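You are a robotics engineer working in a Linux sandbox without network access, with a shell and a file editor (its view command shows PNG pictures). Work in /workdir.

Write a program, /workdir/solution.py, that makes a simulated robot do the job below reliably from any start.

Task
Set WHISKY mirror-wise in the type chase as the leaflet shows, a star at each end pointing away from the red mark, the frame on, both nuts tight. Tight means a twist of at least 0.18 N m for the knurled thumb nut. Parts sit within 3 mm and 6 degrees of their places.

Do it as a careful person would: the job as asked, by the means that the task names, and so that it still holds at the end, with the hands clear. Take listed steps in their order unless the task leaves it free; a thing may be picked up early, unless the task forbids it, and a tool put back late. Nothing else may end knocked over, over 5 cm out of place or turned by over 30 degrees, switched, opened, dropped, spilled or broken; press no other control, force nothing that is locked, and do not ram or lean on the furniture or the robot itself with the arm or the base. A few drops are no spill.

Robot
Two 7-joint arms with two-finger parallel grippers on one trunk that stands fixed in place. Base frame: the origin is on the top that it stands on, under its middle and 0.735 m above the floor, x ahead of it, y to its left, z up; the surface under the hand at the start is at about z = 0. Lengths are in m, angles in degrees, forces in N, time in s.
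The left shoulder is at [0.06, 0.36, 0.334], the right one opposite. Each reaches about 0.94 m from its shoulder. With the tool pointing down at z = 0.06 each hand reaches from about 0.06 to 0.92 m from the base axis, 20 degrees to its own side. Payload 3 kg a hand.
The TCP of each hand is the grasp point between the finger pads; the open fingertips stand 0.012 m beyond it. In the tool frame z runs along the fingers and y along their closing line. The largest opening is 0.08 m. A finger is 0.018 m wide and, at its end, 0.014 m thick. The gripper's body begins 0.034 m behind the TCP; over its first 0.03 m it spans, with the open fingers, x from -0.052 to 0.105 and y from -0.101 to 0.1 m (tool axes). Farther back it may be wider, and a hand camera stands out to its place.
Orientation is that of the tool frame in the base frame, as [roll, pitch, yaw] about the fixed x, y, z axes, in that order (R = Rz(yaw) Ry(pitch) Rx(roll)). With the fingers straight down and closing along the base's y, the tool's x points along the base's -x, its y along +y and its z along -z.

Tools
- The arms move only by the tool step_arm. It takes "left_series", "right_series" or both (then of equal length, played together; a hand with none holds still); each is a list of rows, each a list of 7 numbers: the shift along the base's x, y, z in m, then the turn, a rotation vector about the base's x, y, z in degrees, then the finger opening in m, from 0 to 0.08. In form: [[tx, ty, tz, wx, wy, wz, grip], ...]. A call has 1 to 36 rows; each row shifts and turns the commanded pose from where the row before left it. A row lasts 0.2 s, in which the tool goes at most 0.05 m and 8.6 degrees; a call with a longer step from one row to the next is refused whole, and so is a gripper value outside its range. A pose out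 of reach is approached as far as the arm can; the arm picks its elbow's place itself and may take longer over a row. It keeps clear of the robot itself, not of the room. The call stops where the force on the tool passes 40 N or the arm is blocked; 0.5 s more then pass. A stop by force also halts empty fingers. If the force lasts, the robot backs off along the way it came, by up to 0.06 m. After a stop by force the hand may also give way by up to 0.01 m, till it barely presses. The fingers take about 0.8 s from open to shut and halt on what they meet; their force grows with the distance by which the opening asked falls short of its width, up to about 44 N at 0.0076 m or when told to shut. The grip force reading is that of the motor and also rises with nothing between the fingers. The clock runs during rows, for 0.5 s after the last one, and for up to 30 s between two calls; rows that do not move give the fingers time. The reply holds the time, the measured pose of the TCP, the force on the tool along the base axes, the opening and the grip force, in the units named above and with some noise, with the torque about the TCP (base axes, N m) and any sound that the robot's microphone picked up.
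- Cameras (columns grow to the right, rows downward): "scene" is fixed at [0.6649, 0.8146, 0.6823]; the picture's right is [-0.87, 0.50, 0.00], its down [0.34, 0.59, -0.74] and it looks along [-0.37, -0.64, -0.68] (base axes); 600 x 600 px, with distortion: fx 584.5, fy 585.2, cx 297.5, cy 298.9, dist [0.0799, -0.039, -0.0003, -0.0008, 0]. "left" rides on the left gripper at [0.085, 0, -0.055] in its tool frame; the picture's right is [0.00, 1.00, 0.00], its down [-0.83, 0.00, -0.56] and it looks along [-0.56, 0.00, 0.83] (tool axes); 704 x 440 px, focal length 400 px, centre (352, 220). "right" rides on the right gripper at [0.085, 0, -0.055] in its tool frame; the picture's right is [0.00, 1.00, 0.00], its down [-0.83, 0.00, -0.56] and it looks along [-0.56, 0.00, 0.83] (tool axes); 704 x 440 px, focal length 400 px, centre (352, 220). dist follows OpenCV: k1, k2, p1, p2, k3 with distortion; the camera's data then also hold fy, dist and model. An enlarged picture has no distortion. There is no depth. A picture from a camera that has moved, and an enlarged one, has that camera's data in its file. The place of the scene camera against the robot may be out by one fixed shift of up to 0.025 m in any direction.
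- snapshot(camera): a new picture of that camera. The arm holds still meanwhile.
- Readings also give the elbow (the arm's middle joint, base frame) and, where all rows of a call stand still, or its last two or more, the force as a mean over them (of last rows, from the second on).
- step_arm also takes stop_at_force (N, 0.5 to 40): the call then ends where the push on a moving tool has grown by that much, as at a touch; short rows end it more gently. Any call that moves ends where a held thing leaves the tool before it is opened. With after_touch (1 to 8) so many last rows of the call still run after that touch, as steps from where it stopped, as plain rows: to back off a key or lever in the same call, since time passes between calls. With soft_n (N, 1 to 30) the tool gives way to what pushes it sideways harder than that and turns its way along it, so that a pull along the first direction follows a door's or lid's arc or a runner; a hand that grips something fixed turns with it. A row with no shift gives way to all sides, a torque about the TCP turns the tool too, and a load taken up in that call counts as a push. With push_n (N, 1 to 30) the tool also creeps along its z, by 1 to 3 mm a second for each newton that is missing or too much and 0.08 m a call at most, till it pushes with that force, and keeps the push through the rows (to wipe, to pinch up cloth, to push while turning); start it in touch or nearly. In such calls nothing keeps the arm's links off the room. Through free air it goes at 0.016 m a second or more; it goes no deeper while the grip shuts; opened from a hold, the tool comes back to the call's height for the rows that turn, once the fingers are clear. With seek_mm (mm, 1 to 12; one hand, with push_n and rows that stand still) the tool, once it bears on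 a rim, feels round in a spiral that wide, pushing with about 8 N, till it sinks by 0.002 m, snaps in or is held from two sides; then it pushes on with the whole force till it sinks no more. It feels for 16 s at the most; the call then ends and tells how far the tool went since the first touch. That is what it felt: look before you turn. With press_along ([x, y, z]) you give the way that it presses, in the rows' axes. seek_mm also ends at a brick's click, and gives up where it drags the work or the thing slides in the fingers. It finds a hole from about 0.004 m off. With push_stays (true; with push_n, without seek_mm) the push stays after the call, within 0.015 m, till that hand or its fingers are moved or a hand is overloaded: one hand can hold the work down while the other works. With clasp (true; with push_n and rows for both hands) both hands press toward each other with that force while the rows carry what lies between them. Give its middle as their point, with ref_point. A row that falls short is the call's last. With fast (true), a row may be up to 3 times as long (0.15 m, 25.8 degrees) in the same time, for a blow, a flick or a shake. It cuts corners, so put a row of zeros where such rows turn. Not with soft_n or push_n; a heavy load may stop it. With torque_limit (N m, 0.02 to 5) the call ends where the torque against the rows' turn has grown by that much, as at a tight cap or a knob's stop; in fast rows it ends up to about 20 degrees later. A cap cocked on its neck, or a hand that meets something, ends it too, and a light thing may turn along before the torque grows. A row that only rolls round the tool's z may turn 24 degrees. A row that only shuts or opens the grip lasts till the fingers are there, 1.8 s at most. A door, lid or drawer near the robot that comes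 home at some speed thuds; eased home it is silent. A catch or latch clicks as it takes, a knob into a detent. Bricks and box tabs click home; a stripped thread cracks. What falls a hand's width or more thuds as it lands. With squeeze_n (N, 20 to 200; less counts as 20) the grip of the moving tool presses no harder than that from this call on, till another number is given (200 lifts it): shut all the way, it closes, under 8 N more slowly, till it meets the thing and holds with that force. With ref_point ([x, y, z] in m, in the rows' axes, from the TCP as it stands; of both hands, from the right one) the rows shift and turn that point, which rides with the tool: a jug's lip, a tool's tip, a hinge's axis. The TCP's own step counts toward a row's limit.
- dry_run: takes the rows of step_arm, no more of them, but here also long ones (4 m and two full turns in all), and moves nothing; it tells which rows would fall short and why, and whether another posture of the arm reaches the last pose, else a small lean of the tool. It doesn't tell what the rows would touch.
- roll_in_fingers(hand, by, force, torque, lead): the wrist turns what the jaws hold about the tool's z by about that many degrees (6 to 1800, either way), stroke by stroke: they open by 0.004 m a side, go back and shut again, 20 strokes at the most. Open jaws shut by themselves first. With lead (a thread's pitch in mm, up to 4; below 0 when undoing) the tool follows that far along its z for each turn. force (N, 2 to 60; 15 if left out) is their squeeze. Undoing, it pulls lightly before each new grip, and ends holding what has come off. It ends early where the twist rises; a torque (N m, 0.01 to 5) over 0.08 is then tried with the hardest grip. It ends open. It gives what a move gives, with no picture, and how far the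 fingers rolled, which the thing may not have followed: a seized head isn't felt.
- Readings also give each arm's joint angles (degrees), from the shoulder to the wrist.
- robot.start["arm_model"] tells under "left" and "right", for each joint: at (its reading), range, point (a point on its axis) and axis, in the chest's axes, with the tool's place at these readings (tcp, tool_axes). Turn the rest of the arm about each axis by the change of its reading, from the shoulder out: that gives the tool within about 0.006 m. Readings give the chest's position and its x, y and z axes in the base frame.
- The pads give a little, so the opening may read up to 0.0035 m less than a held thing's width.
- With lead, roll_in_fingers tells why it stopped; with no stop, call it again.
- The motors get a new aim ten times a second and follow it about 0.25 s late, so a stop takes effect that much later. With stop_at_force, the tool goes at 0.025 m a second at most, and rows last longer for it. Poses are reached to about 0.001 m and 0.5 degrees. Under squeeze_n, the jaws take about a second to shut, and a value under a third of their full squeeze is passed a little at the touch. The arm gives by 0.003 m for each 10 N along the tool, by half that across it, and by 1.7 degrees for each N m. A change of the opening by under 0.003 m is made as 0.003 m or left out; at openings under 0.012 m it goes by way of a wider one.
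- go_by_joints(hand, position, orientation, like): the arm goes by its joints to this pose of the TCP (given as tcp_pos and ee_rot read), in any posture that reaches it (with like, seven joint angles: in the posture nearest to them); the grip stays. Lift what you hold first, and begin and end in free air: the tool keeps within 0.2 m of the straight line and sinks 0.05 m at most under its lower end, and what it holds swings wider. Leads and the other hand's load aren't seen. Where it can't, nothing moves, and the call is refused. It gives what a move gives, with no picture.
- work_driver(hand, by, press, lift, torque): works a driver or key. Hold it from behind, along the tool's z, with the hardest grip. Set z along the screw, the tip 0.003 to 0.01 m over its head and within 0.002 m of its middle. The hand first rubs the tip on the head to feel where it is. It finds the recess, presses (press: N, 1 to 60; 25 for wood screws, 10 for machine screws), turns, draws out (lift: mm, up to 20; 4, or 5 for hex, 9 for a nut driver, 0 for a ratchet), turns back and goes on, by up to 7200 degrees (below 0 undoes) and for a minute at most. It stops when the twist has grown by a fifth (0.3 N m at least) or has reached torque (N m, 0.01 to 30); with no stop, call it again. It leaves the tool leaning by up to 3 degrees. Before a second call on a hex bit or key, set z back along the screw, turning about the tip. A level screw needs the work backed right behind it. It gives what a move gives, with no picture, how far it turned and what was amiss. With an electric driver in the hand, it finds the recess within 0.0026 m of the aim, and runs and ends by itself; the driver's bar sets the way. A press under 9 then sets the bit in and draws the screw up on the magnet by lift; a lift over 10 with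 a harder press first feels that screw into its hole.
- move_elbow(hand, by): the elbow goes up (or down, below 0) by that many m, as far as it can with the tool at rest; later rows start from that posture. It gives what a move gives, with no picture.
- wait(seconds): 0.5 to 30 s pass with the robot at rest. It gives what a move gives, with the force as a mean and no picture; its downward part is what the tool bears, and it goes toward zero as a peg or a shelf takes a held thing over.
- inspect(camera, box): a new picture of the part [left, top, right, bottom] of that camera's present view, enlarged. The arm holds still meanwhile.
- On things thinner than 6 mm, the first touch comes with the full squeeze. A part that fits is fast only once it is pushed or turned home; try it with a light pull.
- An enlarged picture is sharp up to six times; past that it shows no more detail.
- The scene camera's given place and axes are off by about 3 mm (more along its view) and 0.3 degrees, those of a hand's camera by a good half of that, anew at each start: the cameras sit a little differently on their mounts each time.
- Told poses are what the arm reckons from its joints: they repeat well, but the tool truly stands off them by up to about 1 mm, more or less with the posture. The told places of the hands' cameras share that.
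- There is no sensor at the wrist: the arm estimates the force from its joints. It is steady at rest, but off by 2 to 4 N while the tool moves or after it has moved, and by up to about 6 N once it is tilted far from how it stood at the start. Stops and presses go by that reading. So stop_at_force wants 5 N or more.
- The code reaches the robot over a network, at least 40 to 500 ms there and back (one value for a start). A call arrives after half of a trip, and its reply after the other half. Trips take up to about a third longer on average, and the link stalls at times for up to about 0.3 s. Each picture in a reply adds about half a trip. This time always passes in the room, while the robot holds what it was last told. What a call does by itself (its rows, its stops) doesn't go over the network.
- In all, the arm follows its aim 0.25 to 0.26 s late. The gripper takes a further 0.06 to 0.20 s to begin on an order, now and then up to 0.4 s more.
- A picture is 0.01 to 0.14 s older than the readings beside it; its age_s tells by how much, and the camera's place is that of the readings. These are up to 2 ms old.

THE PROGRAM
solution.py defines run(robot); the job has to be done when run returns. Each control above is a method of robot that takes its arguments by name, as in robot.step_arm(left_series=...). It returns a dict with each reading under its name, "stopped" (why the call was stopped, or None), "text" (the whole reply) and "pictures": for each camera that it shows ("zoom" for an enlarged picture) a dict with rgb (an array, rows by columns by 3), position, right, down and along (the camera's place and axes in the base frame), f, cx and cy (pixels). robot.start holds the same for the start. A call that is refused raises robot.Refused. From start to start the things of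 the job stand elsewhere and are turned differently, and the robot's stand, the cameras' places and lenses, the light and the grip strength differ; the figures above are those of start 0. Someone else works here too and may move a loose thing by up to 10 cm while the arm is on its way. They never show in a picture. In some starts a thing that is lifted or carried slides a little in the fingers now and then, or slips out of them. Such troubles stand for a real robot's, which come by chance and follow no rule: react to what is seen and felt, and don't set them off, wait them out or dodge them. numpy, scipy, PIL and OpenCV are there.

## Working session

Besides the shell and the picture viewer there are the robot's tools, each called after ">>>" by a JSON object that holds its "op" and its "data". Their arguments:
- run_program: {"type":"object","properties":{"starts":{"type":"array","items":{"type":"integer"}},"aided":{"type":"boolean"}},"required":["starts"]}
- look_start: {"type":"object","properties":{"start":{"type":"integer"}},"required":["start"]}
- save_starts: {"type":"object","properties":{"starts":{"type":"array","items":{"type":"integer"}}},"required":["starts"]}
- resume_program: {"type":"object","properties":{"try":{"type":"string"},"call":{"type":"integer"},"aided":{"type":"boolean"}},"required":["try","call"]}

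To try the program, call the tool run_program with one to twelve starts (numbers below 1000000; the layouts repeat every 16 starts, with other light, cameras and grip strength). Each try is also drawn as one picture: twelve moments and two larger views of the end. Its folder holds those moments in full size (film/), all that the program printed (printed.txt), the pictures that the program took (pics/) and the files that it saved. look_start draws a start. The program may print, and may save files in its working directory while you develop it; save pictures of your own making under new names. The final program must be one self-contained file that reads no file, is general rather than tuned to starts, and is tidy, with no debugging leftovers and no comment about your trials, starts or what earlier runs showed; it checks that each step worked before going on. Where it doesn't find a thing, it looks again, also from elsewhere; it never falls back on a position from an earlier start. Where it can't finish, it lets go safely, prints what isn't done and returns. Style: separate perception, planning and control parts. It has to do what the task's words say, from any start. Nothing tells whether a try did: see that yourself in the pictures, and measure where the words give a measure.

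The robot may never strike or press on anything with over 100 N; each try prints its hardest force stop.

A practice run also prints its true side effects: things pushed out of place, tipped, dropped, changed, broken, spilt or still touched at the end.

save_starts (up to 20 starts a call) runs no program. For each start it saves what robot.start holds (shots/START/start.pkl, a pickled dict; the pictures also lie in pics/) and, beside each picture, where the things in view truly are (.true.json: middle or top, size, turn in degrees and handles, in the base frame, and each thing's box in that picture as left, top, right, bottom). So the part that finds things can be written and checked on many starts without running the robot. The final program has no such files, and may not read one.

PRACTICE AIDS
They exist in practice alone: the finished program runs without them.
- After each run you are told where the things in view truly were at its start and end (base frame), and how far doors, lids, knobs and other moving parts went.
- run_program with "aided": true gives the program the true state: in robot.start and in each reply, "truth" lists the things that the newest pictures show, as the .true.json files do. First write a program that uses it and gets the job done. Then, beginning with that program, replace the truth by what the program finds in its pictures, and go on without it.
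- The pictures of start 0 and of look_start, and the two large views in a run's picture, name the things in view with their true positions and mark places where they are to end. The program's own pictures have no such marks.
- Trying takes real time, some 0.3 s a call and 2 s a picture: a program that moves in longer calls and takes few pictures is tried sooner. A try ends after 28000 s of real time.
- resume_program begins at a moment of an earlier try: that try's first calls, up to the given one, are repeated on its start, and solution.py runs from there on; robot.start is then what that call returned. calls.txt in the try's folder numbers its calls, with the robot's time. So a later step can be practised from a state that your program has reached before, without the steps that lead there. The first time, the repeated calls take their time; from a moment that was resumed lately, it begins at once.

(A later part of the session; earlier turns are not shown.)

```bash
cd /workdir; sed -n 128,160p src/e_job.py; cat src/d_control.py; cat src/dev.py
```

```text
        hand.mount, chase.pose = found
        hand.calibrated = True

    def measure_chase(self, view, with_members=False):
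        """The chase's pose as the arm reckons it in its present posture."""
        hidden = boxes_of(self.hand.load()) if self.hand.held else []
        pose = measure_chase(view, self.scene.chase, hidden, with_members)
        if pose is None:
            raise Setback("the chase is not where it was")
        self.scene.chase.pose = at_height(pose, 0)
        return pose

    def measure_load(self, view):
        """Find how the held part sits in the fingers; it may slide and turn between the pads."""
        hand, held = self.hand, self.hand.held
        spread = np.array((4, 1.5, 2, 0.5, 3, 1) if held.kind == "frame" else (4, 1.5, 4, 0, 4, 0))
        if abs(held.pose[1, 1]) < 0.7:
            spread = spread[[1, 0, 2, 4, 3, 5]]
        for scale in (1.0, 2.5):
            fit = fit_edges([view], hand.load(), scale * spread)
            if min(fit.support[:2]) > 0.3:
                held.pose = inverse(hand.pose) @ fit.pose
                return
        raise Setback(f"the {held.kind} has moved in the fingers")

    def measure_member(self, views, chase, member, spread=(3, 2, 0, 0, 0, 3), least=0.3):
        """Correct a part's pose in the chase; the answer is whether it was seen there."""
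        others = tuple(other for other in self.scene.chase.members if other is not member)
        holder = Part("chase", chase, members=others)
        hidden = all_boxes([holder, *members_of(holder)])
        fit = fit_edges(views, Part(member.kind, chase @ member.pose), spread, hidden)
        if fit.support[1] > least:
            member.pose = inverse(chase) @ fit.pose
# ======================================================================================
# Control
# ======================================================================================

MOST_ROWS = 36
STILL = np.zeros(6)
LIGHT_SQUEEZE, FULL_SQUEEZE = 25.0, 200.0


class Setback(Exception):
    """A step did not work, but may be tried again."""


class NoWay(Setback):
    """A hand cannot get to a pose, but is in free air."""


class Dropped(Setback):
    """The held part has left the fingers."""


class Stuck(Exception):
    """The job cannot be finished."""


def steps_along(poses, shift, turn):
    """Eased steps along a line of poses, none longer than shift and turn."""
    moves = [difference(a, b) for a, b in zip(poses, poses[1:])]
    costs = [max(np.linalg.norm(move[:3]) / shift, np.linalg.norm(move[3:]) / turn, 1e-6)
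             for move in moves]
    marks = np.r_[0, np.cumsum(costs)]
    if marks[-1] < 0.02:
        return []
    count = int(np.ceil(marks[-1] + 0.7))
    speeds = np.minimum(1, np.minimum(np.arange(count) + 0.7, np.arange(count)[::-1] + 0.6))
    path = [poses[0]]
    for mark in np.cumsum(speeds) / speeds.sum() * marks[-1]:
        leg = min(np.searchsorted(marks, mark), len(moves)) - 1
        path.append(stepped(poses[leg], moves[leg] * (mark - marks[leg]) / costs[leg]))
    return [difference(a, b) for a, b in zip(path, path[1:])]


def roll_steps(angle, pace, sink):
    count = max(1, int(np.ceil(abs(angle) / pace)))
    return [np.array([0, 0, -sink, 0, 0, angle]) / count] * count


class Hand:
    """One arm with its gripper and camera. Both hands share the newest readings."""

    def __init__(self, robot, side, readings):
        self.robot, self.side, self.readings = robot, side, readings
        chest = np.eye(4)
        chest[:3, :3] = np.transpose(readings["chest axes"])
        chest[:3, 3] = 1000 * np.array(readings["chest position"])
        self.arm = Kinematics(readings["arm_model"][side], chest, self.pose)
        picture = readings["pictures"][side]
        self.size, self.focal = np.array(picture["rgb"].shape[1::-1]), picture["f"]
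        self.opening = 80.0
        self.mount, self.calibrated = np.eye(4), False
        self.held, self.held_width = None, 0.0    # the held part has its pose in the tool's axes

    def read(self, name):
        return self.readings[f"{self.side}_{name}"]

    @property
    def pose(self):
        return pose_of(*1000 * np.array(self.read("tcp_pos")), *self.read("ee_rot"))

    @property
    def width(self):
        return 1000 * self.read("width")

    def rows(self, steps, openings=None):
        openings = openings or [self.opening] * len(steps)
        return [[*map(float, step[:3] / 1000), *map(float, step[3:]), opening / 1000]
                for step, opening in zip(steps, openings)]

    def send(self, steps, openings=None, **options):
        """Play steps; the answer is why they were stopped, or None."""
        rows, stopped = self.rows(steps, openings), None
        while rows and not stopped:
            reply = self.robot.step_arm(**{f"{self.side}_series": rows[:MOST_ROWS]}, **options)
            self.readings.update(reply)
            rows, stopped = rows[MOST_ROWS:], reply["stopped"]
            if self.held and self.width < self.held_width - 4:
                kind, self.held = self.held.kind, None
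                raise Dropped(f"the {kind} slipped out of the fingers")
        return stopped

    def can_follow(self, poses):
        """Ask the robot whether the arm can go through some poses."""
        steps = [difference(a, b) for a, b in zip([self.pose, *poses], poses)]
        reply = self.robot.dry_run(**{f"{self.side}_series": self.rows(steps)})
        return not reply.get(f"{self.side} hand would fall short")

    def follow(self, legs):
        """Travel through free air, coming to rest at the end of each leg."""
        steps = []
        for leg in legs:
            part = steps_along(leg, 35.0, 7.5)
            steps += part + [STILL] * bool(part)
        stopped = self.send(steps + [STILL])
        miss = difference(self.pose, legs[-1][-1])
        if stopped:
            raise Setback(f"the {self.side} hand was stopped on its way")
        if np.linalg.norm(miss[:3]) > 8 or np.linalg.norm(miss[3:]) > 4:
            raise NoWay(f"the {self.side} hand fell short of where it was to go")

    def elbow_aside(self):
        """Whether the elbow has swung well out of the upright plane through shoulder and hand."""
        plane = pose_of(*self.arm.shoulder, yaw=self.arm.polar(self.pose)[0])
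        return abs(transform(inverse(plane), 1000 * np.array(self.read("elbow")))[1]) > 90

    def raise_elbow(self):
        if self.elbow_aside():
            with suppress(self.robot.Refused):
                self.readings.update(self.robot.move_elbow(hand=self.side, by=0.3))

    def go_by(self, legs):
        """Follow a route. An elbow that the robot has swung aside is raised as soon as may be."""
        self.raise_elbow()
        poses = [pose for leg in legs for pose in leg[1:]]
        if self.elbow_aside():
            while poses and self.elbow_aside():
                piece, poses = poses[:4], poses[4:]
                self.follow([[self.pose, *piece]])
                self.raise_elbow()
            legs = [[self.pose, *poses]]
        if poses:
            self.follow(legs)
            self.raise_elbow()

    def feel_to(self, goal, pace=4.0, force=8.0):
        """Go straight and slowly to a pose; the answer is whether something stopped the hand."""
        steps = steps_along([self.pose, goal], pace, 2.0)
        return bool(steps) and bool(self.send(steps + [STILL], stop_at_force=force))

    def settle(self, goal, shift=0.25, turn=0.3, rounds=4):
        """Work off the error that friction in the joints leaves.

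        The error that may stay is shift along the closing line and turn about the vertical;
        every other way it is twice as much.
        """
        limits = np.array([2 * shift, shift, 2 * shift, 2 * turn, 2 * turn, turn])
        level = pose_of(yaw=heading_of(goal))[:3, :3]
        for _ in range(rounds):
            miss = difference(self.pose, goal)
            if np.all(np.abs(miss.reshape(2, 3) @ level).ravel() <= limits):
                break
            step = miss - np.clip(miss / 2, -0.35, 0.35)
            if self.send([step / 4] * 4 + [STILL], stop_at_force=8.0):
                break

    def lift(self, z=HOVER):
        if self.pose[2, 3] < z - 2:
            self.send(steps_along([self.pose, at_height(self.pose, z)], 15.0, 5.0) + [STILL])

    def open(self, opening):
        self.held, self.opening = None, float(min(opening, 80.0))
        self.send([STILL])

    def shut(self):
        self.opening = 0.0
        self.send([STILL, STILL], squeeze_n=FULL_SQUEEZE)

    def seek(self, reach):
        """Feel round in a small spiral till the load sinks into place."""
        self.send([STILL] * 3, push_n=6.0, seek_mm=reach)

    def twist(self, angle, pace, torque, sink=0.0):
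        """Turn clockwise about the vertical; the answer is whether the twist stopped the hand."""
        return bool(self.send(roll_steps(-angle, pace, sink) + [STILL], torque_limit=torque))

    def regrip(self, heading, opening, rise=0.0):
        """Open the fingers, turn the wrist back to a heading, and shut them again lightly."""
        steps = roll_steps(wrap(heading - heading_of(self.pose)), 8.0 if rise else 21.0, -rise)
        self.opening = 0.0
        self.send([STILL, *steps, STILL, STILL], [opening] * (len(steps) + 2) + [0.0],
                  squeeze_n=LIGHT_SQUEEZE)

    def tighten(self, angle, torque):
        """Turn with the hardest grip and end open; the answer is whether the torque was reached."""
        reply = self.robot.roll_in_fingers(hand=self.side, by=angle, force=60, torque=torque,
                                           lead=NUT_PITCH)
        self.readings.update(reply)
        self.opening = self.width
        return "torque asked" in (reply["stopped"] or "")

    def load(self):
        """The held part in the base frame."""
        return Part(self.held.kind, self.pose @ self.held.pose)

    def view_of(self, picture):
        return View(picture, self.mount, finger_boxes(self.pose, self.width + 1), self.calibrated)

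    def enlarged(self, low, high):
        box = [int(round(value)) for value in (*low, *high)]
        return self.robot.inspect(camera=self.side, box=box)["pictures"]["zoom"]

    def look(self):
        return self.view_of(self.robot.snapshot(camera=self.side)["pictures"][self.side])

    def look_sharply(self):
        """The whole view at twice the size, joined from its four quarters."""
        half = self.size // 2
        tiles = [[self.enlarged(half * (column, row), half * (column + 1, row + 1))
                  for column in (0, 1)] for row in (0, 1)]
        rgb = np.vstack([np.hstack([tile["rgb"] for tile in row]) for row in tiles])
        return self.view_of(dict(tiles[0][0], rgb=rgb))
# ---------------- development hooks (not part of the final program)
import pickle, sys, traceback, time
np.set_printoptions(precision=2, suppress=True, linewidth=200)
LOG = dict(views=[], fits=[], states={}); DEV = dict(truth=[], job=None)

import builtins
_LINES = []
def _log(*a): _LINES.append(' '.join(map(str, a)))
def print(*a):
    _log('PRINT', *a); builtins.print(*a)
def _who(n=2):
    f = sys._getframe(n); names = []
    while f and len(names) < 3:
        if not f.f_code.co_name.startswith(('_', '<')): names.append(f.f_code.co_name)
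        f = f.f_back
    return '<'.join(names)
def _tname(t):
    n = t['name']
    if 'star' in n and 'type' in n: return 'star'
    if 'letter' in n: return n.split()[2].upper()
    for k in ('rest', 'chase', 'frame', 'nut', 'leaflet'):
        if k in n: return k
def _tpose(t):
    k = _tname(t); p = pose_of(t['centre'][0]*1e3, t['centre'][1]*1e3, t['foot_top_z'][0]*1e3, yaw=t['yaw'])
    return p @ pose_of(y={'chase': -11, 'leaflet': -96.5}.get(k, 0))
def _six(d): return np.r_[d[:3, 3], Rotation.from_matrix(d[:3, :3]).as_euler('xyz', degrees=True)]
def _vs_truth(kind, pose):
    c = [t for t in DEV['truth'] if _tname(t) == kind]
    if not c: return ''
    t = min(c, key=lambda t: apart(_tpose(t), pose)); d = _six(inverse(_tpose(t)) @ pose)
    n = 360/PERIOD.get(kind, 360); d[5] = wrap(n*d[5])/n
    return f"truth {d[0]:.1f} {d[1]:.1f} {d[2]:.1f} yaw {d[5]:.1f} tilt {t['tilt']}"
def _flat(p): return p and (p.kind, None if p.pose is None else p.pose.copy(), p.score, [_flat(m) for m in p.members], p.fallen)
def _part(f): return f and Part(f[0], f[1], f[2], tuple(map(_part, f[3])), *f[4:])
def _state(j):
    s = j.scene
    return dict(working=j.hand.side, chase=_flat(s.chase), leaflet=_flat(s.leaflet), rest=_flat(s.rest), loose=[_flat(p) for p in s.loose], standing=list(s.standing),
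        hands={k: dict(mount=h.mount, calibrated=h.calibrated, opening=h.opening, held=_flat(h.held), held_width=h.held_width) for k, h in j.hands.items()})
def resumed(robot):
    import base64
    opts = [pickle.loads(base64.b64decode(r)) for r in RESUMES]; now = dict(robot.start)
    if len(opts) > 1:
        at = lambda T: np.array([t['centre'] for t in T if _tname(t) == 'leaflet'][0]); here = at(robot.snapshot(camera='scene')['truth'])
        opts.sort(key=lambda o: np.linalg.norm(at(o[1]['truth']) - here))
    st, start = opts[0]; LOG['start'] = dict(start)
    start['pictures'] = {k: dict(f=f, rgb=np.zeros((440, 704, 3))) for k, f in start['pictures'].items()}
    robot.start = start; j = Job(robot); s = j.scene; j.hand = j.hands[st['working']]
    j.hands['left'].readings.update(now); j.hands['left'].readings.update(robot.wait(seconds=0.5))
    s.chase, s.leaflet, s.rest, s.loose, s.standing = _part(st['chase']), _part(st['leaflet']), _part(st['rest']), [_part(p) for p in st['loose']], st['standing']
    for k, h in j.hands.items(): vars(h).update(st['hands'][k], held=_part(st['hands'][k]['held']))
    return j
class _Robot:
    def __init__(s, r): s.r = r; s.start = r.start; s.Refused = r.Refused; s.n = 0
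    def __getattr__(s, name):
        def call(**kw):
            if DEV['job']: LOG['states'][s.n] = _state(DEV['job'])
            try: rep = getattr(s.r, name)(**kw)
            finally: s.n += 1
            if name == 'dry_run' and any('fall short' in k and v for k, v in rep.items()): _log(f'#{s.n} DRY', len(list(kw.values())[0]), rep['text'][:420].replace('\n', ' | '))
            if rep.get('truth') is not None: DEV['truth'] = rep['truth']
            if rep.get('pictures'): DEV['pic'] = list(rep['pictures'].values())[0]
            return rep
        return call
_send = Hand.send
def _dev_send(self, steps, openings=None, **o):
    r = '!'
    try:
        r = _send(self, steps, openings, **o); return r
    finally:
        p = self.pose; rel = ''
        ch = DEV['job'].scene.chase if DEV['job'] else None
        if ch is not None and self.held is not None: rel = f"load@chase {_six(inverse(ch.pose) @ self.load().pose)}"
        if r == '!' and 'truth' in self.robot.start:
            t0 = self.robot.r.wait(seconds=1.0); self.robot.n += 1
            rep = self.robot.snapshot(camera='scene'); _log('DROPTRUTH', [(_tname(t), np.round(np.array(t['centre'])*1e3).astype(int).tolist(), t['tilt']) for t in rep['truth'] if t['tilt'] > 3 or np.hypot(t['centre'][0]*1e3-p[0,3], t['centre'][1]*1e3-p[1,3]) < 120])
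        _log(f"#{self.robot.n} {self.readings['clock']:.0f}s {self.side[0]} {_who()} n{len(steps)} {p[:3,3]} h{heading_of(p):.1f} p{pitch_of(p):.1f} F{self.read('force')} Tz{self.read('torque')[2]} w{self.width:.1f} q{np.round(self.read('joint angles')).astype(int).tolist()} {rel} {r or ''}")
Hand.send = _dev_send
_look = Hand.view_of
def _dev_look(self, picture):
    v = _look(self, picture); v.id = len(LOG['views']); pic = dict(picture)
    pic['png'] = cv2.imencode('.png', np.ascontiguousarray(pic.pop('rgb')), [cv2.IMWRITE_PNG_COMPRESSION, 1])[1].tobytes()
    LOG['views'].append(dict(pic=pic, who=_who(), side=self.side, tool=self.pose, width=self.width, mount=self.mount, truth=DEV['truth'], call=self.robot.n,
        held=self.held and (self.held.kind, self.held.pose.copy()), hidden=[tuple(b) for b in v.hidden_by]))
    _log(f"#{self.robot.n} view {v.id} {_who()} f{v.focal:.0f}")
    return v
Hand.view_of = _dev_look
_fit = fit_edges
def fit_edges(views, part, spread, boxes=(), **kw):
    r = _fit(views, part, spread, boxes, **kw); who = _who()
    if not who.startswith(('find_', 'is_up', 'fit_fallen')) or 'find_frame' in who:
        LOG['fits'].append(dict(views=[v.id for v in views], kind=part.kind, pose=part.pose.copy(), spread=spread, boxes=[tuple(b) for b in boxes], kw=kw, who=who, out=r.pose, support=r.support,
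            members=[(m.kind, m.pose) for m in getattr(part, 'members', ())]))
        _log(f"   fit{len(LOG['fits'])-1} {part.kind} {who} move {_six(inverse(part.pose) @ r.pose)} support {r.support} {_vs_truth(part.kind, r.pose)}")
    return r
_calibrate = calibrate
def calibrate(*a):
    r = _calibrate(*a); _log('   mount', r and _six(r[0])); return r
_survey = Job.survey
def _dev_survey(self, *a, **k):
    try: return _survey(self, *a, **k)
    finally:
        s = self.scene
        for p in [s.chase, s.leaflet, *s.loose]:
            if p: _log(f"   seen {p.kind}{' FALLEN' * p.fallen} {p.score:.2f} {_six(p.pose)} {_vs_truth(p.kind, p.pose)}")
Job.survey = _dev_survey
_init = Job.__init__
def _dev_init(self, robot): _init(self, robot); DEV['job'] = self
Job.__init__ = _dev_init
_run = run
def run(robot):
    DEV['truth'] = robot.start.get('truth') or []; t = time.time()
    if 'RESUMES' not in globals(): LOG['start'] = dict(robot.start, pictures={k: p['f'] for k, p in robot.start['pictures'].items()})
    try: globals().get('experiment', _run)(_Robot(robot))
    except Exception: print(traceback.format_exc())
    if DEV['job']:
        LOG['states']['end'] = _state(DEV['job'])
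        for p in DEV['job'].scene.chase.members if DEV['job'].scene.chase else (): _log('fitted', p.kind, p.pose is not None and _six(p.pose))
    _log('real time', round(time.time()-t), 'cpu', round(time.process_time()))
    open('log.txt', 'w').write('\n'.join(_LINES)+'\n')
    pickle.dump(LOG, open('log.pkl', 'wb'))

def _nutyaw(hand):
    ts=[t for t in DEV['truth'] if _tname(t)=='nut']
    return ts and min(ts,key=lambda t:np.hypot(t['centre'][0]*1e3-hand.pose[0,3],t['centre'][1]*1e3-hand.pose[1,3]))['yaw']
```

```bash
cd /workdir; sed -n 1,400p src/b_perception.py
```

```text
# ======================================================================================
# Perception
# ======================================================================================

UP = (0.0, 0.0, 1.0)
BRIGHT, DARK, EITHER = 1, -1, 0

# The outcome of an edge fit. For each of the six freedoms, support is the share of the
# telling edges that was found in the pictures.
Fit = namedtuple("Fit", "pose support matches")


class View:
    """A picture with its camera. The mount corrects the camera's told pose."""

    def __init__(self, picture, mount, hidden_by=(), calibrated=False):
        axes = np.column_stack([picture["right"], picture["down"], picture["along"]])
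        self.told = np.eye(4)
        self.told[:3, :3] = Rotation.from_matrix(axes).as_matrix()
        self.told[:3, 3] = 1000 * np.asarray(picture["position"])
        self.mount, self.calibrated = mount, calibrated
        self.focal = picture["f"]
        self.centre = np.array([picture["cx"], picture["cy"]]) - 0.5
        self.image = cv2.GaussianBlur(np.asarray(picture["rgb"], np.float32), (0, 0), 0.7)
        self.hidden_by = list(hidden_by)

    @property
    def pose(self):
        return self.told @ self.mount

    def project(self, points):
        """Pixels and depths of points in the base frame."""
        local = transform(inverse(self.pose), points)
        depth = np.maximum(local[..., 2], 1e-3)
        return local[..., :2] / depth[..., None] * self.focal + self.centre, depth

    def shows(self, points, boxes=(), border=2):
        """Which points lie in the picture with no box before them."""
        pixels, _ = self.project(points)
        size = np.array(self.image.shape[1::-1])
        free = np.all((pixels >= border) & (pixels <= size - 1 - border), axis=-1)
        for box in [*self.hidden_by, *boxes]:
            to_box = inverse(box.pose)
            eye = transform(to_box, self.pose[:3, 3])
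            ray = transform(to_box, points) - eye
            ray[np.abs(ray) < 1e-9] = 1e-9
            a, b = (box.low + 0.3 - eye) / ray, (box.high - 0.3 - eye) / ray
            enter, leave = np.minimum(a, b).max(axis=-1), np.maximum(a, b).min(axis=-1)
            free &= ~((enter < leave) & (enter < 1) & (leave > 0))
        return free

    def sample(self, pixels):
        return cv2.remap(self.image, pixels.astype(np.float32), None, cv2.INTER_LINEAR,
                         borderMode=cv2.BORDER_REPLICATE)

    def rectify(self, grid, boxes=()):
        """The colours at a grid of points, and where they are valid."""
        pixels, depth = self.project(grid)
        cell = np.linalg.norm(grid[0, 1] - grid[0, 0]) * self.focal / np.median(depth)
        image = cv2.GaussianBlur(self.image, (0, 0), cell / 3) if 2 < cell < 60 else self.image
        colours = cv2.remap(image, pixels.astype(np.float32), None, cv2.INTER_LINEAR,
                            borderMode=cv2.BORDER_REPLICATE)
        return colours, self.shows(grid, boxes)


def grid_on(plane, half_x, half_y, step):
    """Points on a pose's x-y plane; x grows with the column and y with the row."""
    nx, ny = int(half_x / step), int(half_y / step)
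    x, y = np.meshgrid(np.arange(-nx, nx + 1) * step, np.arange(-ny, ny + 1) * step)
    return transform(plane, np.stack([x, y, np.zeros_like(x)], axis=-1))


# ---- Wire models. A row holds a point, its edge's direction, the side from which the edge
# ---- can be seen, and whether the face to its left is the brighter or the darker one.

def edge(start, end, facing=UP, shade=EITHER, spacing=3.0, trim=0.5):
    start, end = np.array(start, float), np.array(end, float)
    length = np.linalg.norm(end - start)
    count = max(1, round(length / spacing))
    along = trim + (np.arange(count) + 0.5) / count * (length - 2 * trim)
    way = (end - start) / length
    return np.array([[*(start + s * way), *way, *facing, shade] for s in along])


def rectangle(length, width, z, shade=EITHER, spacing=4.0):
    corners = [(sx * length / 2, sy * width / 2, z)
               for sx, sy in ((-1, -1), (1, -1), (1, 1), (-1, 1))]
    return np.vstack([edge(corners[i - 1], corners[i], UP, shade, spacing / (2 - i % 2))
                      for i in range(4)])


def circle(x, radius, z, shade=EITHER, count=16):
    turn = np.arange(count) * 2 * np.pi / count
    return np.array([[x + radius * c, radius * s, z, -s, c, 0, *UP, shade]
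                     for c, s in zip(np.cos(turn), np.sin(turn))])


def glyph_edges(kind):
    """The bright relief against the black top: its base on the near side, its top beyond."""
    outline, rows = GLYPHS[kind], []
    for a, b in zip(outline, outline[1:] + outline[:1]):
        if np.hypot(b[0] - a[0], b[1] - a[1]) > 1.5:
            out = np.array([b[1] - a[1], a[0] - b[0], 0.0])
            rows += [edge((*a, BODY_TOP), (*b, BODY_TOP), out, BRIGHT, 1.5, 0.3),
                     edge((*a, GLYPH_TOP), (*b, GLYPH_TOP), -out, BRIGHT, 1.5, 0.3)]
    return np.vstack(rows)


def type_edges(kind):
    half, rows = TYPE_WIDTH[kind] / 2, []
    for side, end in product((-1, 1), (-1, 1)):
        x, facing = side * half, (side, 0, 0)
        body, foot = end * BODY_DEPTH / 2, end * FOOT_DEPTH / 2
        rows += [edge((x, body, FOOT_TOP + 2), (x, body, BODY_TOP - 1), facing),
                 edge((x, foot, 1), (x, foot, FOOT_TOP - 1), facing),
                 edge((x, 0, 0.2), (x, foot - end, 0.2), facing, spacing=1.5)]
    top = rectangle(2 * half, BODY_DEPTH, BODY_TOP, DARK, 2.5)
    return np.vstack([glyph_edges(kind), top, *rows])


def chase_edges():
    end, near, far, top = CHASE[0] / 2, CHASE[1] / 2, CHASE[1] / 2 + TAB[1], CHASE[2]
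    mark = [(-MARK[0], MARK[1], top), (MARK[0], MARK[1], top), (0, MARK[2], top)]
    tab = [(side * TAB[0] / 2, y, TAB[2])
           for side, y in ((1, near), (1, far), (-1, far), (-1, near))]
    rows = [rectangle(*CHASE[:2], top), rectangle(*POCKET, top)]
    rows += [edge(a, b, trim=1.5) for a, b in zip(tab, tab[1:])]
    rows += [edge(mark[i - 1], mark[i], spacing=1.5, trim=1) for i in range(3)]
    for side in (-1, 1):
        face = [(side * end, y, z) for y, z in ((-near, top), (-near, 0), (near, 0), (near, top))]
        rows += [edge(a, b, (side, 0, 0), trim=1.5) for a, b in zip(face, face[1:])]
        rows += [circle(side * STUD_X, 2, STUD_TOP, count=8)]
    return np.vstack(rows)


def frame_edges():
    top = FRAME[2]
    return np.vstack([rectangle(*FRAME[:2], top), rectangle(*WINDOW, top),
                      circle(STUD_X, FRAME_HOLE, top), circle(-STUD_X, FRAME_HOLE, top)])


def nut_edges():
    knurl = circle(0, NUT_RADIUS, NUT_COLLAR[1], count=32)
    knurl[:, 6:9] = knurl[:, :3] * (1, 1, 0)
    return np.vstack([circle(0, NUT_FACE, NUT_HEIGHT, count=48),
                      circle(0, NUT_BORE, NUT_HEIGHT, count=24), knurl])


def collar_edges():
    """The ring that a nut shows when it lies upside down."""
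    return circle(0, NUT_COLLAR[0], NUT_HEIGHT, count=32)


def leaflet_edges():
    half, lean = LEAFLET_WIDTH / 2, pose_of(roll=-LEAFLET_LEAN)
    corners = transform(lean, [(-half, 0, 200), (-half, 0, 3), (half, 0, 3), (half, 0, 200)])
    return np.vstack([edge(a, b, spacing=8) for a, b in zip(corners, corners[1:])])


def face_edges(box):
    """The outlines of a box's six faces."""
    rows = []
    for axis, side in product(range(3), (0, 1)):
        ends = np.array([box.low, box.high])
        corners = [ends[np.roll((side, a, b), axis), range(3)]
                   for a, b in ((0, 0), (1, 0), (1, 1), (0, 1))]
        facing = np.eye(3)[axis] * (2 * side - 1)
        rows += [edge(corners[i - 1], corners[i], facing, spacing=5) for i in range(4)]
    return np.vstack(rows)


@lru_cache(maxsize=None)
def edges_all_round(kind):
    """The wire model of a part that may lie in any way."""
    if kind == "frame":
        return frame_edges()[::2]
    if kind == "nut":
        under = np.vstack([circle(0, NUT_BORE, 0, count=10), circle(0, NUT_COLLAR[0], 0),
                           circle(0, NUT_RADIUS, NUT_COLLAR[1], count=24)])
        under[:, 8] = -1
        rims = np.vstack([circle(0, NUT_RADIUS, z, count=24) for z in (NUT_COLLAR[1], NUT_HEIGHT)]
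                         + [circle(0, NUT_COLLAR[0], 0)])
        rims[:, 6:9] = rims[:, :3] * (1, 1, 0) / np.linalg.norm(rims[:, :2], axis=1, keepdims=True)
        return np.vstack([circle(0, NUT_FACE, NUT_HEIGHT, count=24),
                          circle(0, NUT_BORE, NUT_HEIGHT, count=10), under, rims])
    origin, width = np.eye(4), TYPE_WIDTH[kind]
    body = face_edges(block(origin, width, BODY_DEPTH, BODY_TOP, FOOT_TOP))
    foot = face_edges(block(origin, width, FOOT_DEPTH, FOOT_TOP))
    outline = [(*corner, GLYPH_TOP) for corner in GLYPHS[kind]]
    glyph = [edge(a, b, spacing=5) for a, b in zip(outline, outline[1:] + outline[:1])
             if np.linalg.norm(np.subtract(a, b)) > 4]
    return np.vstack([body[body[:, 8] >= 0], foot[foot[:, 8] <= 0], *glyph])


@lru_cache(maxsize=None)
def edges_of(kind):
    makers = {"chase": chase_edges, "frame": frame_edges, "nut": nut_edges,
              "collar": collar_edges, "leaflet": leaflet_edges}
    return makers[kind]() if kind in makers else type_edges(kind)


def model_of(part):
    """The wire model of a part with its members."""
    rows = [edges_all_round(part.kind) if tilt_of(part.pose) > 45 else edges_of(part.kind)]
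    for member in part.members:
        own, turn = edges_of(member.kind), member.pose[:3, :3].T
        rows.append(np.hstack([transform(member.pose, own[:, :3]), own[:, 3:6] @ turn,
                               own[:, 6:9] @ turn, own[:, 9:]]))
    return np.vstack(rows)


# ---- Fitting a wire model to the edges in pictures

def edge_profiles(view, part, spread, boxes, steps):
    """Edge strength across each visible point of the model, and how the pose moves it."""
    rows = model_of(part)
    turn = part.pose[:3, :3]
    points, way = transform(part.pose, rows[:, :3]), rows[:, 3:6] @ turn.T
    faces_eye = np.sum((rows[:, 6:9] @ turn.T) * (view.pose[:3, 3] - points), axis=1) > 0
    own = [] if part.kind in ("nut", "collar", "leaflet") else boxes_of(part)
    own += [box for member in members_of(part) for box in boxes_of(member)]
    seen = faces_eye & view.shows(points, [*own, *boxes], border=4)
    if not seen.any():
        return None
    rows, points, way = rows[seen], points[seen], way[seen]
    pixels, depth = view.project(points)
    tangent = view.project(points + 0.1 * way)[0] - pixels
    tangent /= np.linalg.norm(tangent, axis=1, keepdims=True) + 1e-9
    normal = np.column_stack([tangent[:, 1], -tangent[:, 0]])
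    per_mm = view.focal / depth
    slopes = np.column_stack([
        np.sum((view.project(transform(part.pose @ pose_of(*nudge), rows[:, :3]))[0] - pixels)
               * normal, axis=1) / per_mm / 0.01 for nudge in 0.01 * np.eye(6)])
    reach = np.max(np.linalg.norm(slopes * spread, axis=1)) + 1.0
    offsets = np.linspace(-reach, reach, steps)
    across = pixels[:, None] + (offsets * per_mm[:, None])[..., None] * normal[:, None]
    change = sum(view.sample(across + k * tangent[:, None] + 0.7 * normal[:, None])
                 - view.sample(across + k * tangent[:, None] - 0.7 * normal[:, None])
                 for k in (-2, -1, 0, 1, 2)) / 7
    strength = np.linalg.norm(change, axis=2) / np.sqrt(3)
    strength[change.sum(axis=2) * rows[:, 9:] < 0] = 0
    left, mid, right = strength[:, :-2], strength[:, 1:-1], strength[:, 2:]
    weight = np.where((mid > left) & (mid >= right), mid ** 2 / (mid ** 2 + 3.0 ** 2), 0)
    bend = np.minimum(left - 2 * mid + right, -1e-6)
    place = offsets[1:-1] + np.clip((left - right) / (2 * bend), -1, 1) * (offsets[1] - offsets[0])
    best = np.argsort(-weight, axis=1)[:, :12]
    return dict(local=rows[:, :3], pixels=pixels, normal=normal, per_mm=per_mm, slopes=slopes,
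                place=np.take_along_axis(place, best, 1),
                weight=np.take_along_axis(weight, best, 1))


def agreement(found, moves, blur):
    """For each move of the pose and each point: how well an edge lies at the moved point."""
    miss = (moves @ found["slopes"].T)[..., None] - found["place"]
    return found["weight"] * np.exp(-0.5 * (miss / blur) ** 2)


def best_move(found, spread, blur):
    """Search the whole spread for the move that lays most points on edges."""
    random = np.random.default_rng(0)
    reach = np.abs(found["place"]).max()
    offsets = np.linspace(-reach, reach, 161)
    width = max(blur, reach / 5)
    moves = np.vstack([np.zeros(6), random.uniform(-1, 1, (1500, 6)) * spread])
    scale = np.sqrt(np.mean(found["slopes"] ** 2, axis=0)) + 1e-9
    rows = np.arange(len(found["slopes"]))
    for _ in range(5):
        miss = offsets[:, None, None] - found["place"]
        table = (found["weight"] * np.exp(-0.5 * (miss / width) ** 2)).max(axis=2)
        index = np.rint((moves @ found["slopes"].T + reach) / (offsets[1] - offsets[0]))
        score = table[np.clip(index, 0, 160).astype(int), rows].sum(axis=1)
        leaders = moves[np.argsort(-score)[:40]]
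        scatter = random.normal(size=(1000, 6)) * np.minimum(width / scale, spread)
        scatter *= random.random((1000, 6)) < 0.5
        moves = np.vstack([leaders, np.clip(np.repeat(leaders, 25, 0) + scatter, -spread, spread)])
        width = max(blur, width * 0.6)
    return moves[0]


def fit_edges(views, part, spread, boxes=(), blur=0.25):
    """Move a part, by up to spread along and about its own axes, onto its edges in the views."""
    spread = np.asarray(spread, float)
    pose, support, matches = part.pose, np.zeros(6), []
    for coarse in (True, False):
        each = [(view, edge_profiles(view, replace(part, pose=pose), spread * coarse, boxes,
                                     160 if coarse else 40)) for view in views]
        each = [(view, one) for view, one in each if one]
        if not each:
            return Fit(pose, np.zeros(6), [])
        found = {key: np.concatenate([one[key] for _, one in each]) for key in each[0][1]}
        slopes, rows = found["slopes"], np.arange(len(found["slopes"]))
        move = best_move(found, spread, blur) if coarse else np.zeros(6)
        stiffness = np.diag((blur / np.maximum(spread, 1e-6)) ** 2)
        for width in blur * np.array([2, 1.5, 1, 1, 1]):
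            fits = agreement(found, move, width)
            weight, place = fits.max(axis=1), found["place"][rows, fits.argmax(axis=1)]
            weighted = slopes.T * weight
            move = np.linalg.solve(weighted @ slopes + stiffness, weighted @ place)
        pose = pose @ pose_of(*move)
        support = weight @ slopes ** 2 / (np.sum(slopes ** 2, axis=0) + 1.0)
        targets = found["pixels"] + (place * found["per_mm"])[:, None] * found["normal"]
        ends = np.cumsum([len(one["local"]) for _, one in each])[:-1]
        pieces = [np.split(column, ends) for column in (
            found["local"], targets, found["normal"] / found["per_mm"][:, None], weight)]
        matches = list(zip([view for view, _ in each], *pieces))
    return Fit(pose, support, matches)


def adjust_mount(fits, pose, mount):
    """The camera's mount and the part's pose that explain fits made from several sides."""
    values = np.zeros(9)

    def misses(values):
        rows = [values[3:] * (0.3, 0.3, 0.3, 2.5, 2.5, 2.5)]
        for view, local, targets, normal, weight in (m for fit in fits for m in fit.matches):
            view.mount = mount @ pose_of(*values[3:])
            placed = transform(pose @ pose_of(*values[:2], yaw=values[2]), local)
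            rows.append(np.sqrt(weight) * np.sum((view.project(placed)[0] - targets) * normal, 1))
        return np.concatenate(rows)

    for _ in range(3):
        now = misses(values)
        slopes = np.column_stack([(misses(values + 0.01 * e) - now) / 0.01 for e in np.eye(9)])
        values -= np.linalg.lstsq(slopes, now, rcond=None)[0]
    return mount @ pose_of(*values[3:]), pose @ pose_of(*values[:2], yaw=values[2])


def calibrate(views, chase):
    """The camera's mount and the chase's pose from looks at it, or None if it is not there."""
    mount, pose, hidden = views[0].mount, chase.pose, all_boxes(members_of(chase))
    for spread in ((10, 10, 8, 0.5, 0.5, 1.5), (4, 4, 3, 0.5, 0.5, 0.5)):
        for view in views:
            view.mount = mount
        fits = [fit_edges([view], Part("chase", pose), spread, hidden) for view in views]
        if min(fit.support[1] for fit in fits) < 0.3:
            return None
        mount, pose = adjust_mount(fits, pose, mount)
    return mount, pose


# ---- Finding things in pictures from above

def peaks_of(image, radius, least, most=60):
    """Rows and columns of an image's local maxima, highest first."""
    top = cv2.dilate(image, np.ones((2 * radius + 1,) * 2, np.uint8))
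    rows, columns = np.nonzero((image == top) & (image > least))
    order = np.argsort(-image[rows, columns])[:most]
    return list(zip(rows[order], columns[order]))


def filled(outline, yaw, half, step):
    """A turned outline, drawn smoothly on a square grid."""
    size, fine = 2 * half + 1, 8
    points = transform(pose_of(yaw=yaw), [(x, y, 0) for x, y in outline])[:, :2]
    canvas = np.zeros((size * fine, size * fine), np.uint8)
    corners = (points / step + half + 0.5) * fine - 0.5
    cv2.fillPoly(canvas, [np.rint(corners * 16).astype(np.int32)], 255, shift=4)
    return cv2.resize(canvas, (size, size), interpolation=cv2.INTER_AREA).astype(np.float32) / 255


def oblong(length, width, x=0.0, y=0.0):
    return [(x + sx * length / 2, y + sy * width / 2)
            for sx, sy in ((-1, -1), (1, -1), (1, 1), (-1, 1))]


@lru_cache(maxsize=None)
def glyph_bank():
    """Each glyph on its black top at every turn, on a 1 mm grid, ready for correlation."""
    labels, patterns, masks = [], [], []
    for kind, outline in GLYPHS.items():
        for yaw in range(0, PERIOD.get(kind, 360), 6):
            mask = filled(oblong(TYPE_WIDTH[kind] - 1.5, BODY_DEPTH - 1), yaw, 17, 1.0).ravel()
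            pattern = cv2.GaussianBlur(filled(outline, yaw, 17, 1.0), (0, 0), 0.7).ravel()
            pattern = pattern - pattern @ mask / mask.sum()
            labels.append((kind, yaw))
            patterns.append(pattern * mask / np.sqrt(pattern ** 2 @ mask))
            masks.append(mask)
    return labels, np.array(patterns), np.array(masks)


def read_glyph(view, x, y, base=0.0, reach=5):
    """The type that best explains the picture round a place; it stands at the height base."""
    grid = grid_on(pose_of(x, y, base + GLYPH_TOP - 0.7), 17 + reach, 17 + reach, 1.0)
    colours, valid = view.rectify(grid)
    grey = np.sqrt(colours[..., :2].mean(axis=2))
    patches = sliding_window_view(grey - grey.mean(), (35, 35)).reshape(-1, 35 * 35)
    labels, patterns, masks = glyph_bank()
    spread = patches ** 2 @ masks.T - (patches @ masks.T) ** 2 / masks.sum(axis=1)
    scores = patches @ patterns.T / np.sqrt(spread + 0.05 * masks.sum(axis=1))
    place, best = np.unravel_index(scores.argmax(), scores.shape)
    row, column = divmod(place, 2 * reach + 1)
    whole = valid[row + 9:row + 26, column + 9:column + 26].all()
    kind, yaw = labels[best]
    return Part(kind, pose_of(x + column - reach, y + row - reach, base, yaw=yaw),
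                float(scores[place, best]) * whole)


def ground_of(view, z, step):
    """A grid at the height z that covers the near part of what a view shows."""
    size = np.array(view.image.shape[1::-1])
```

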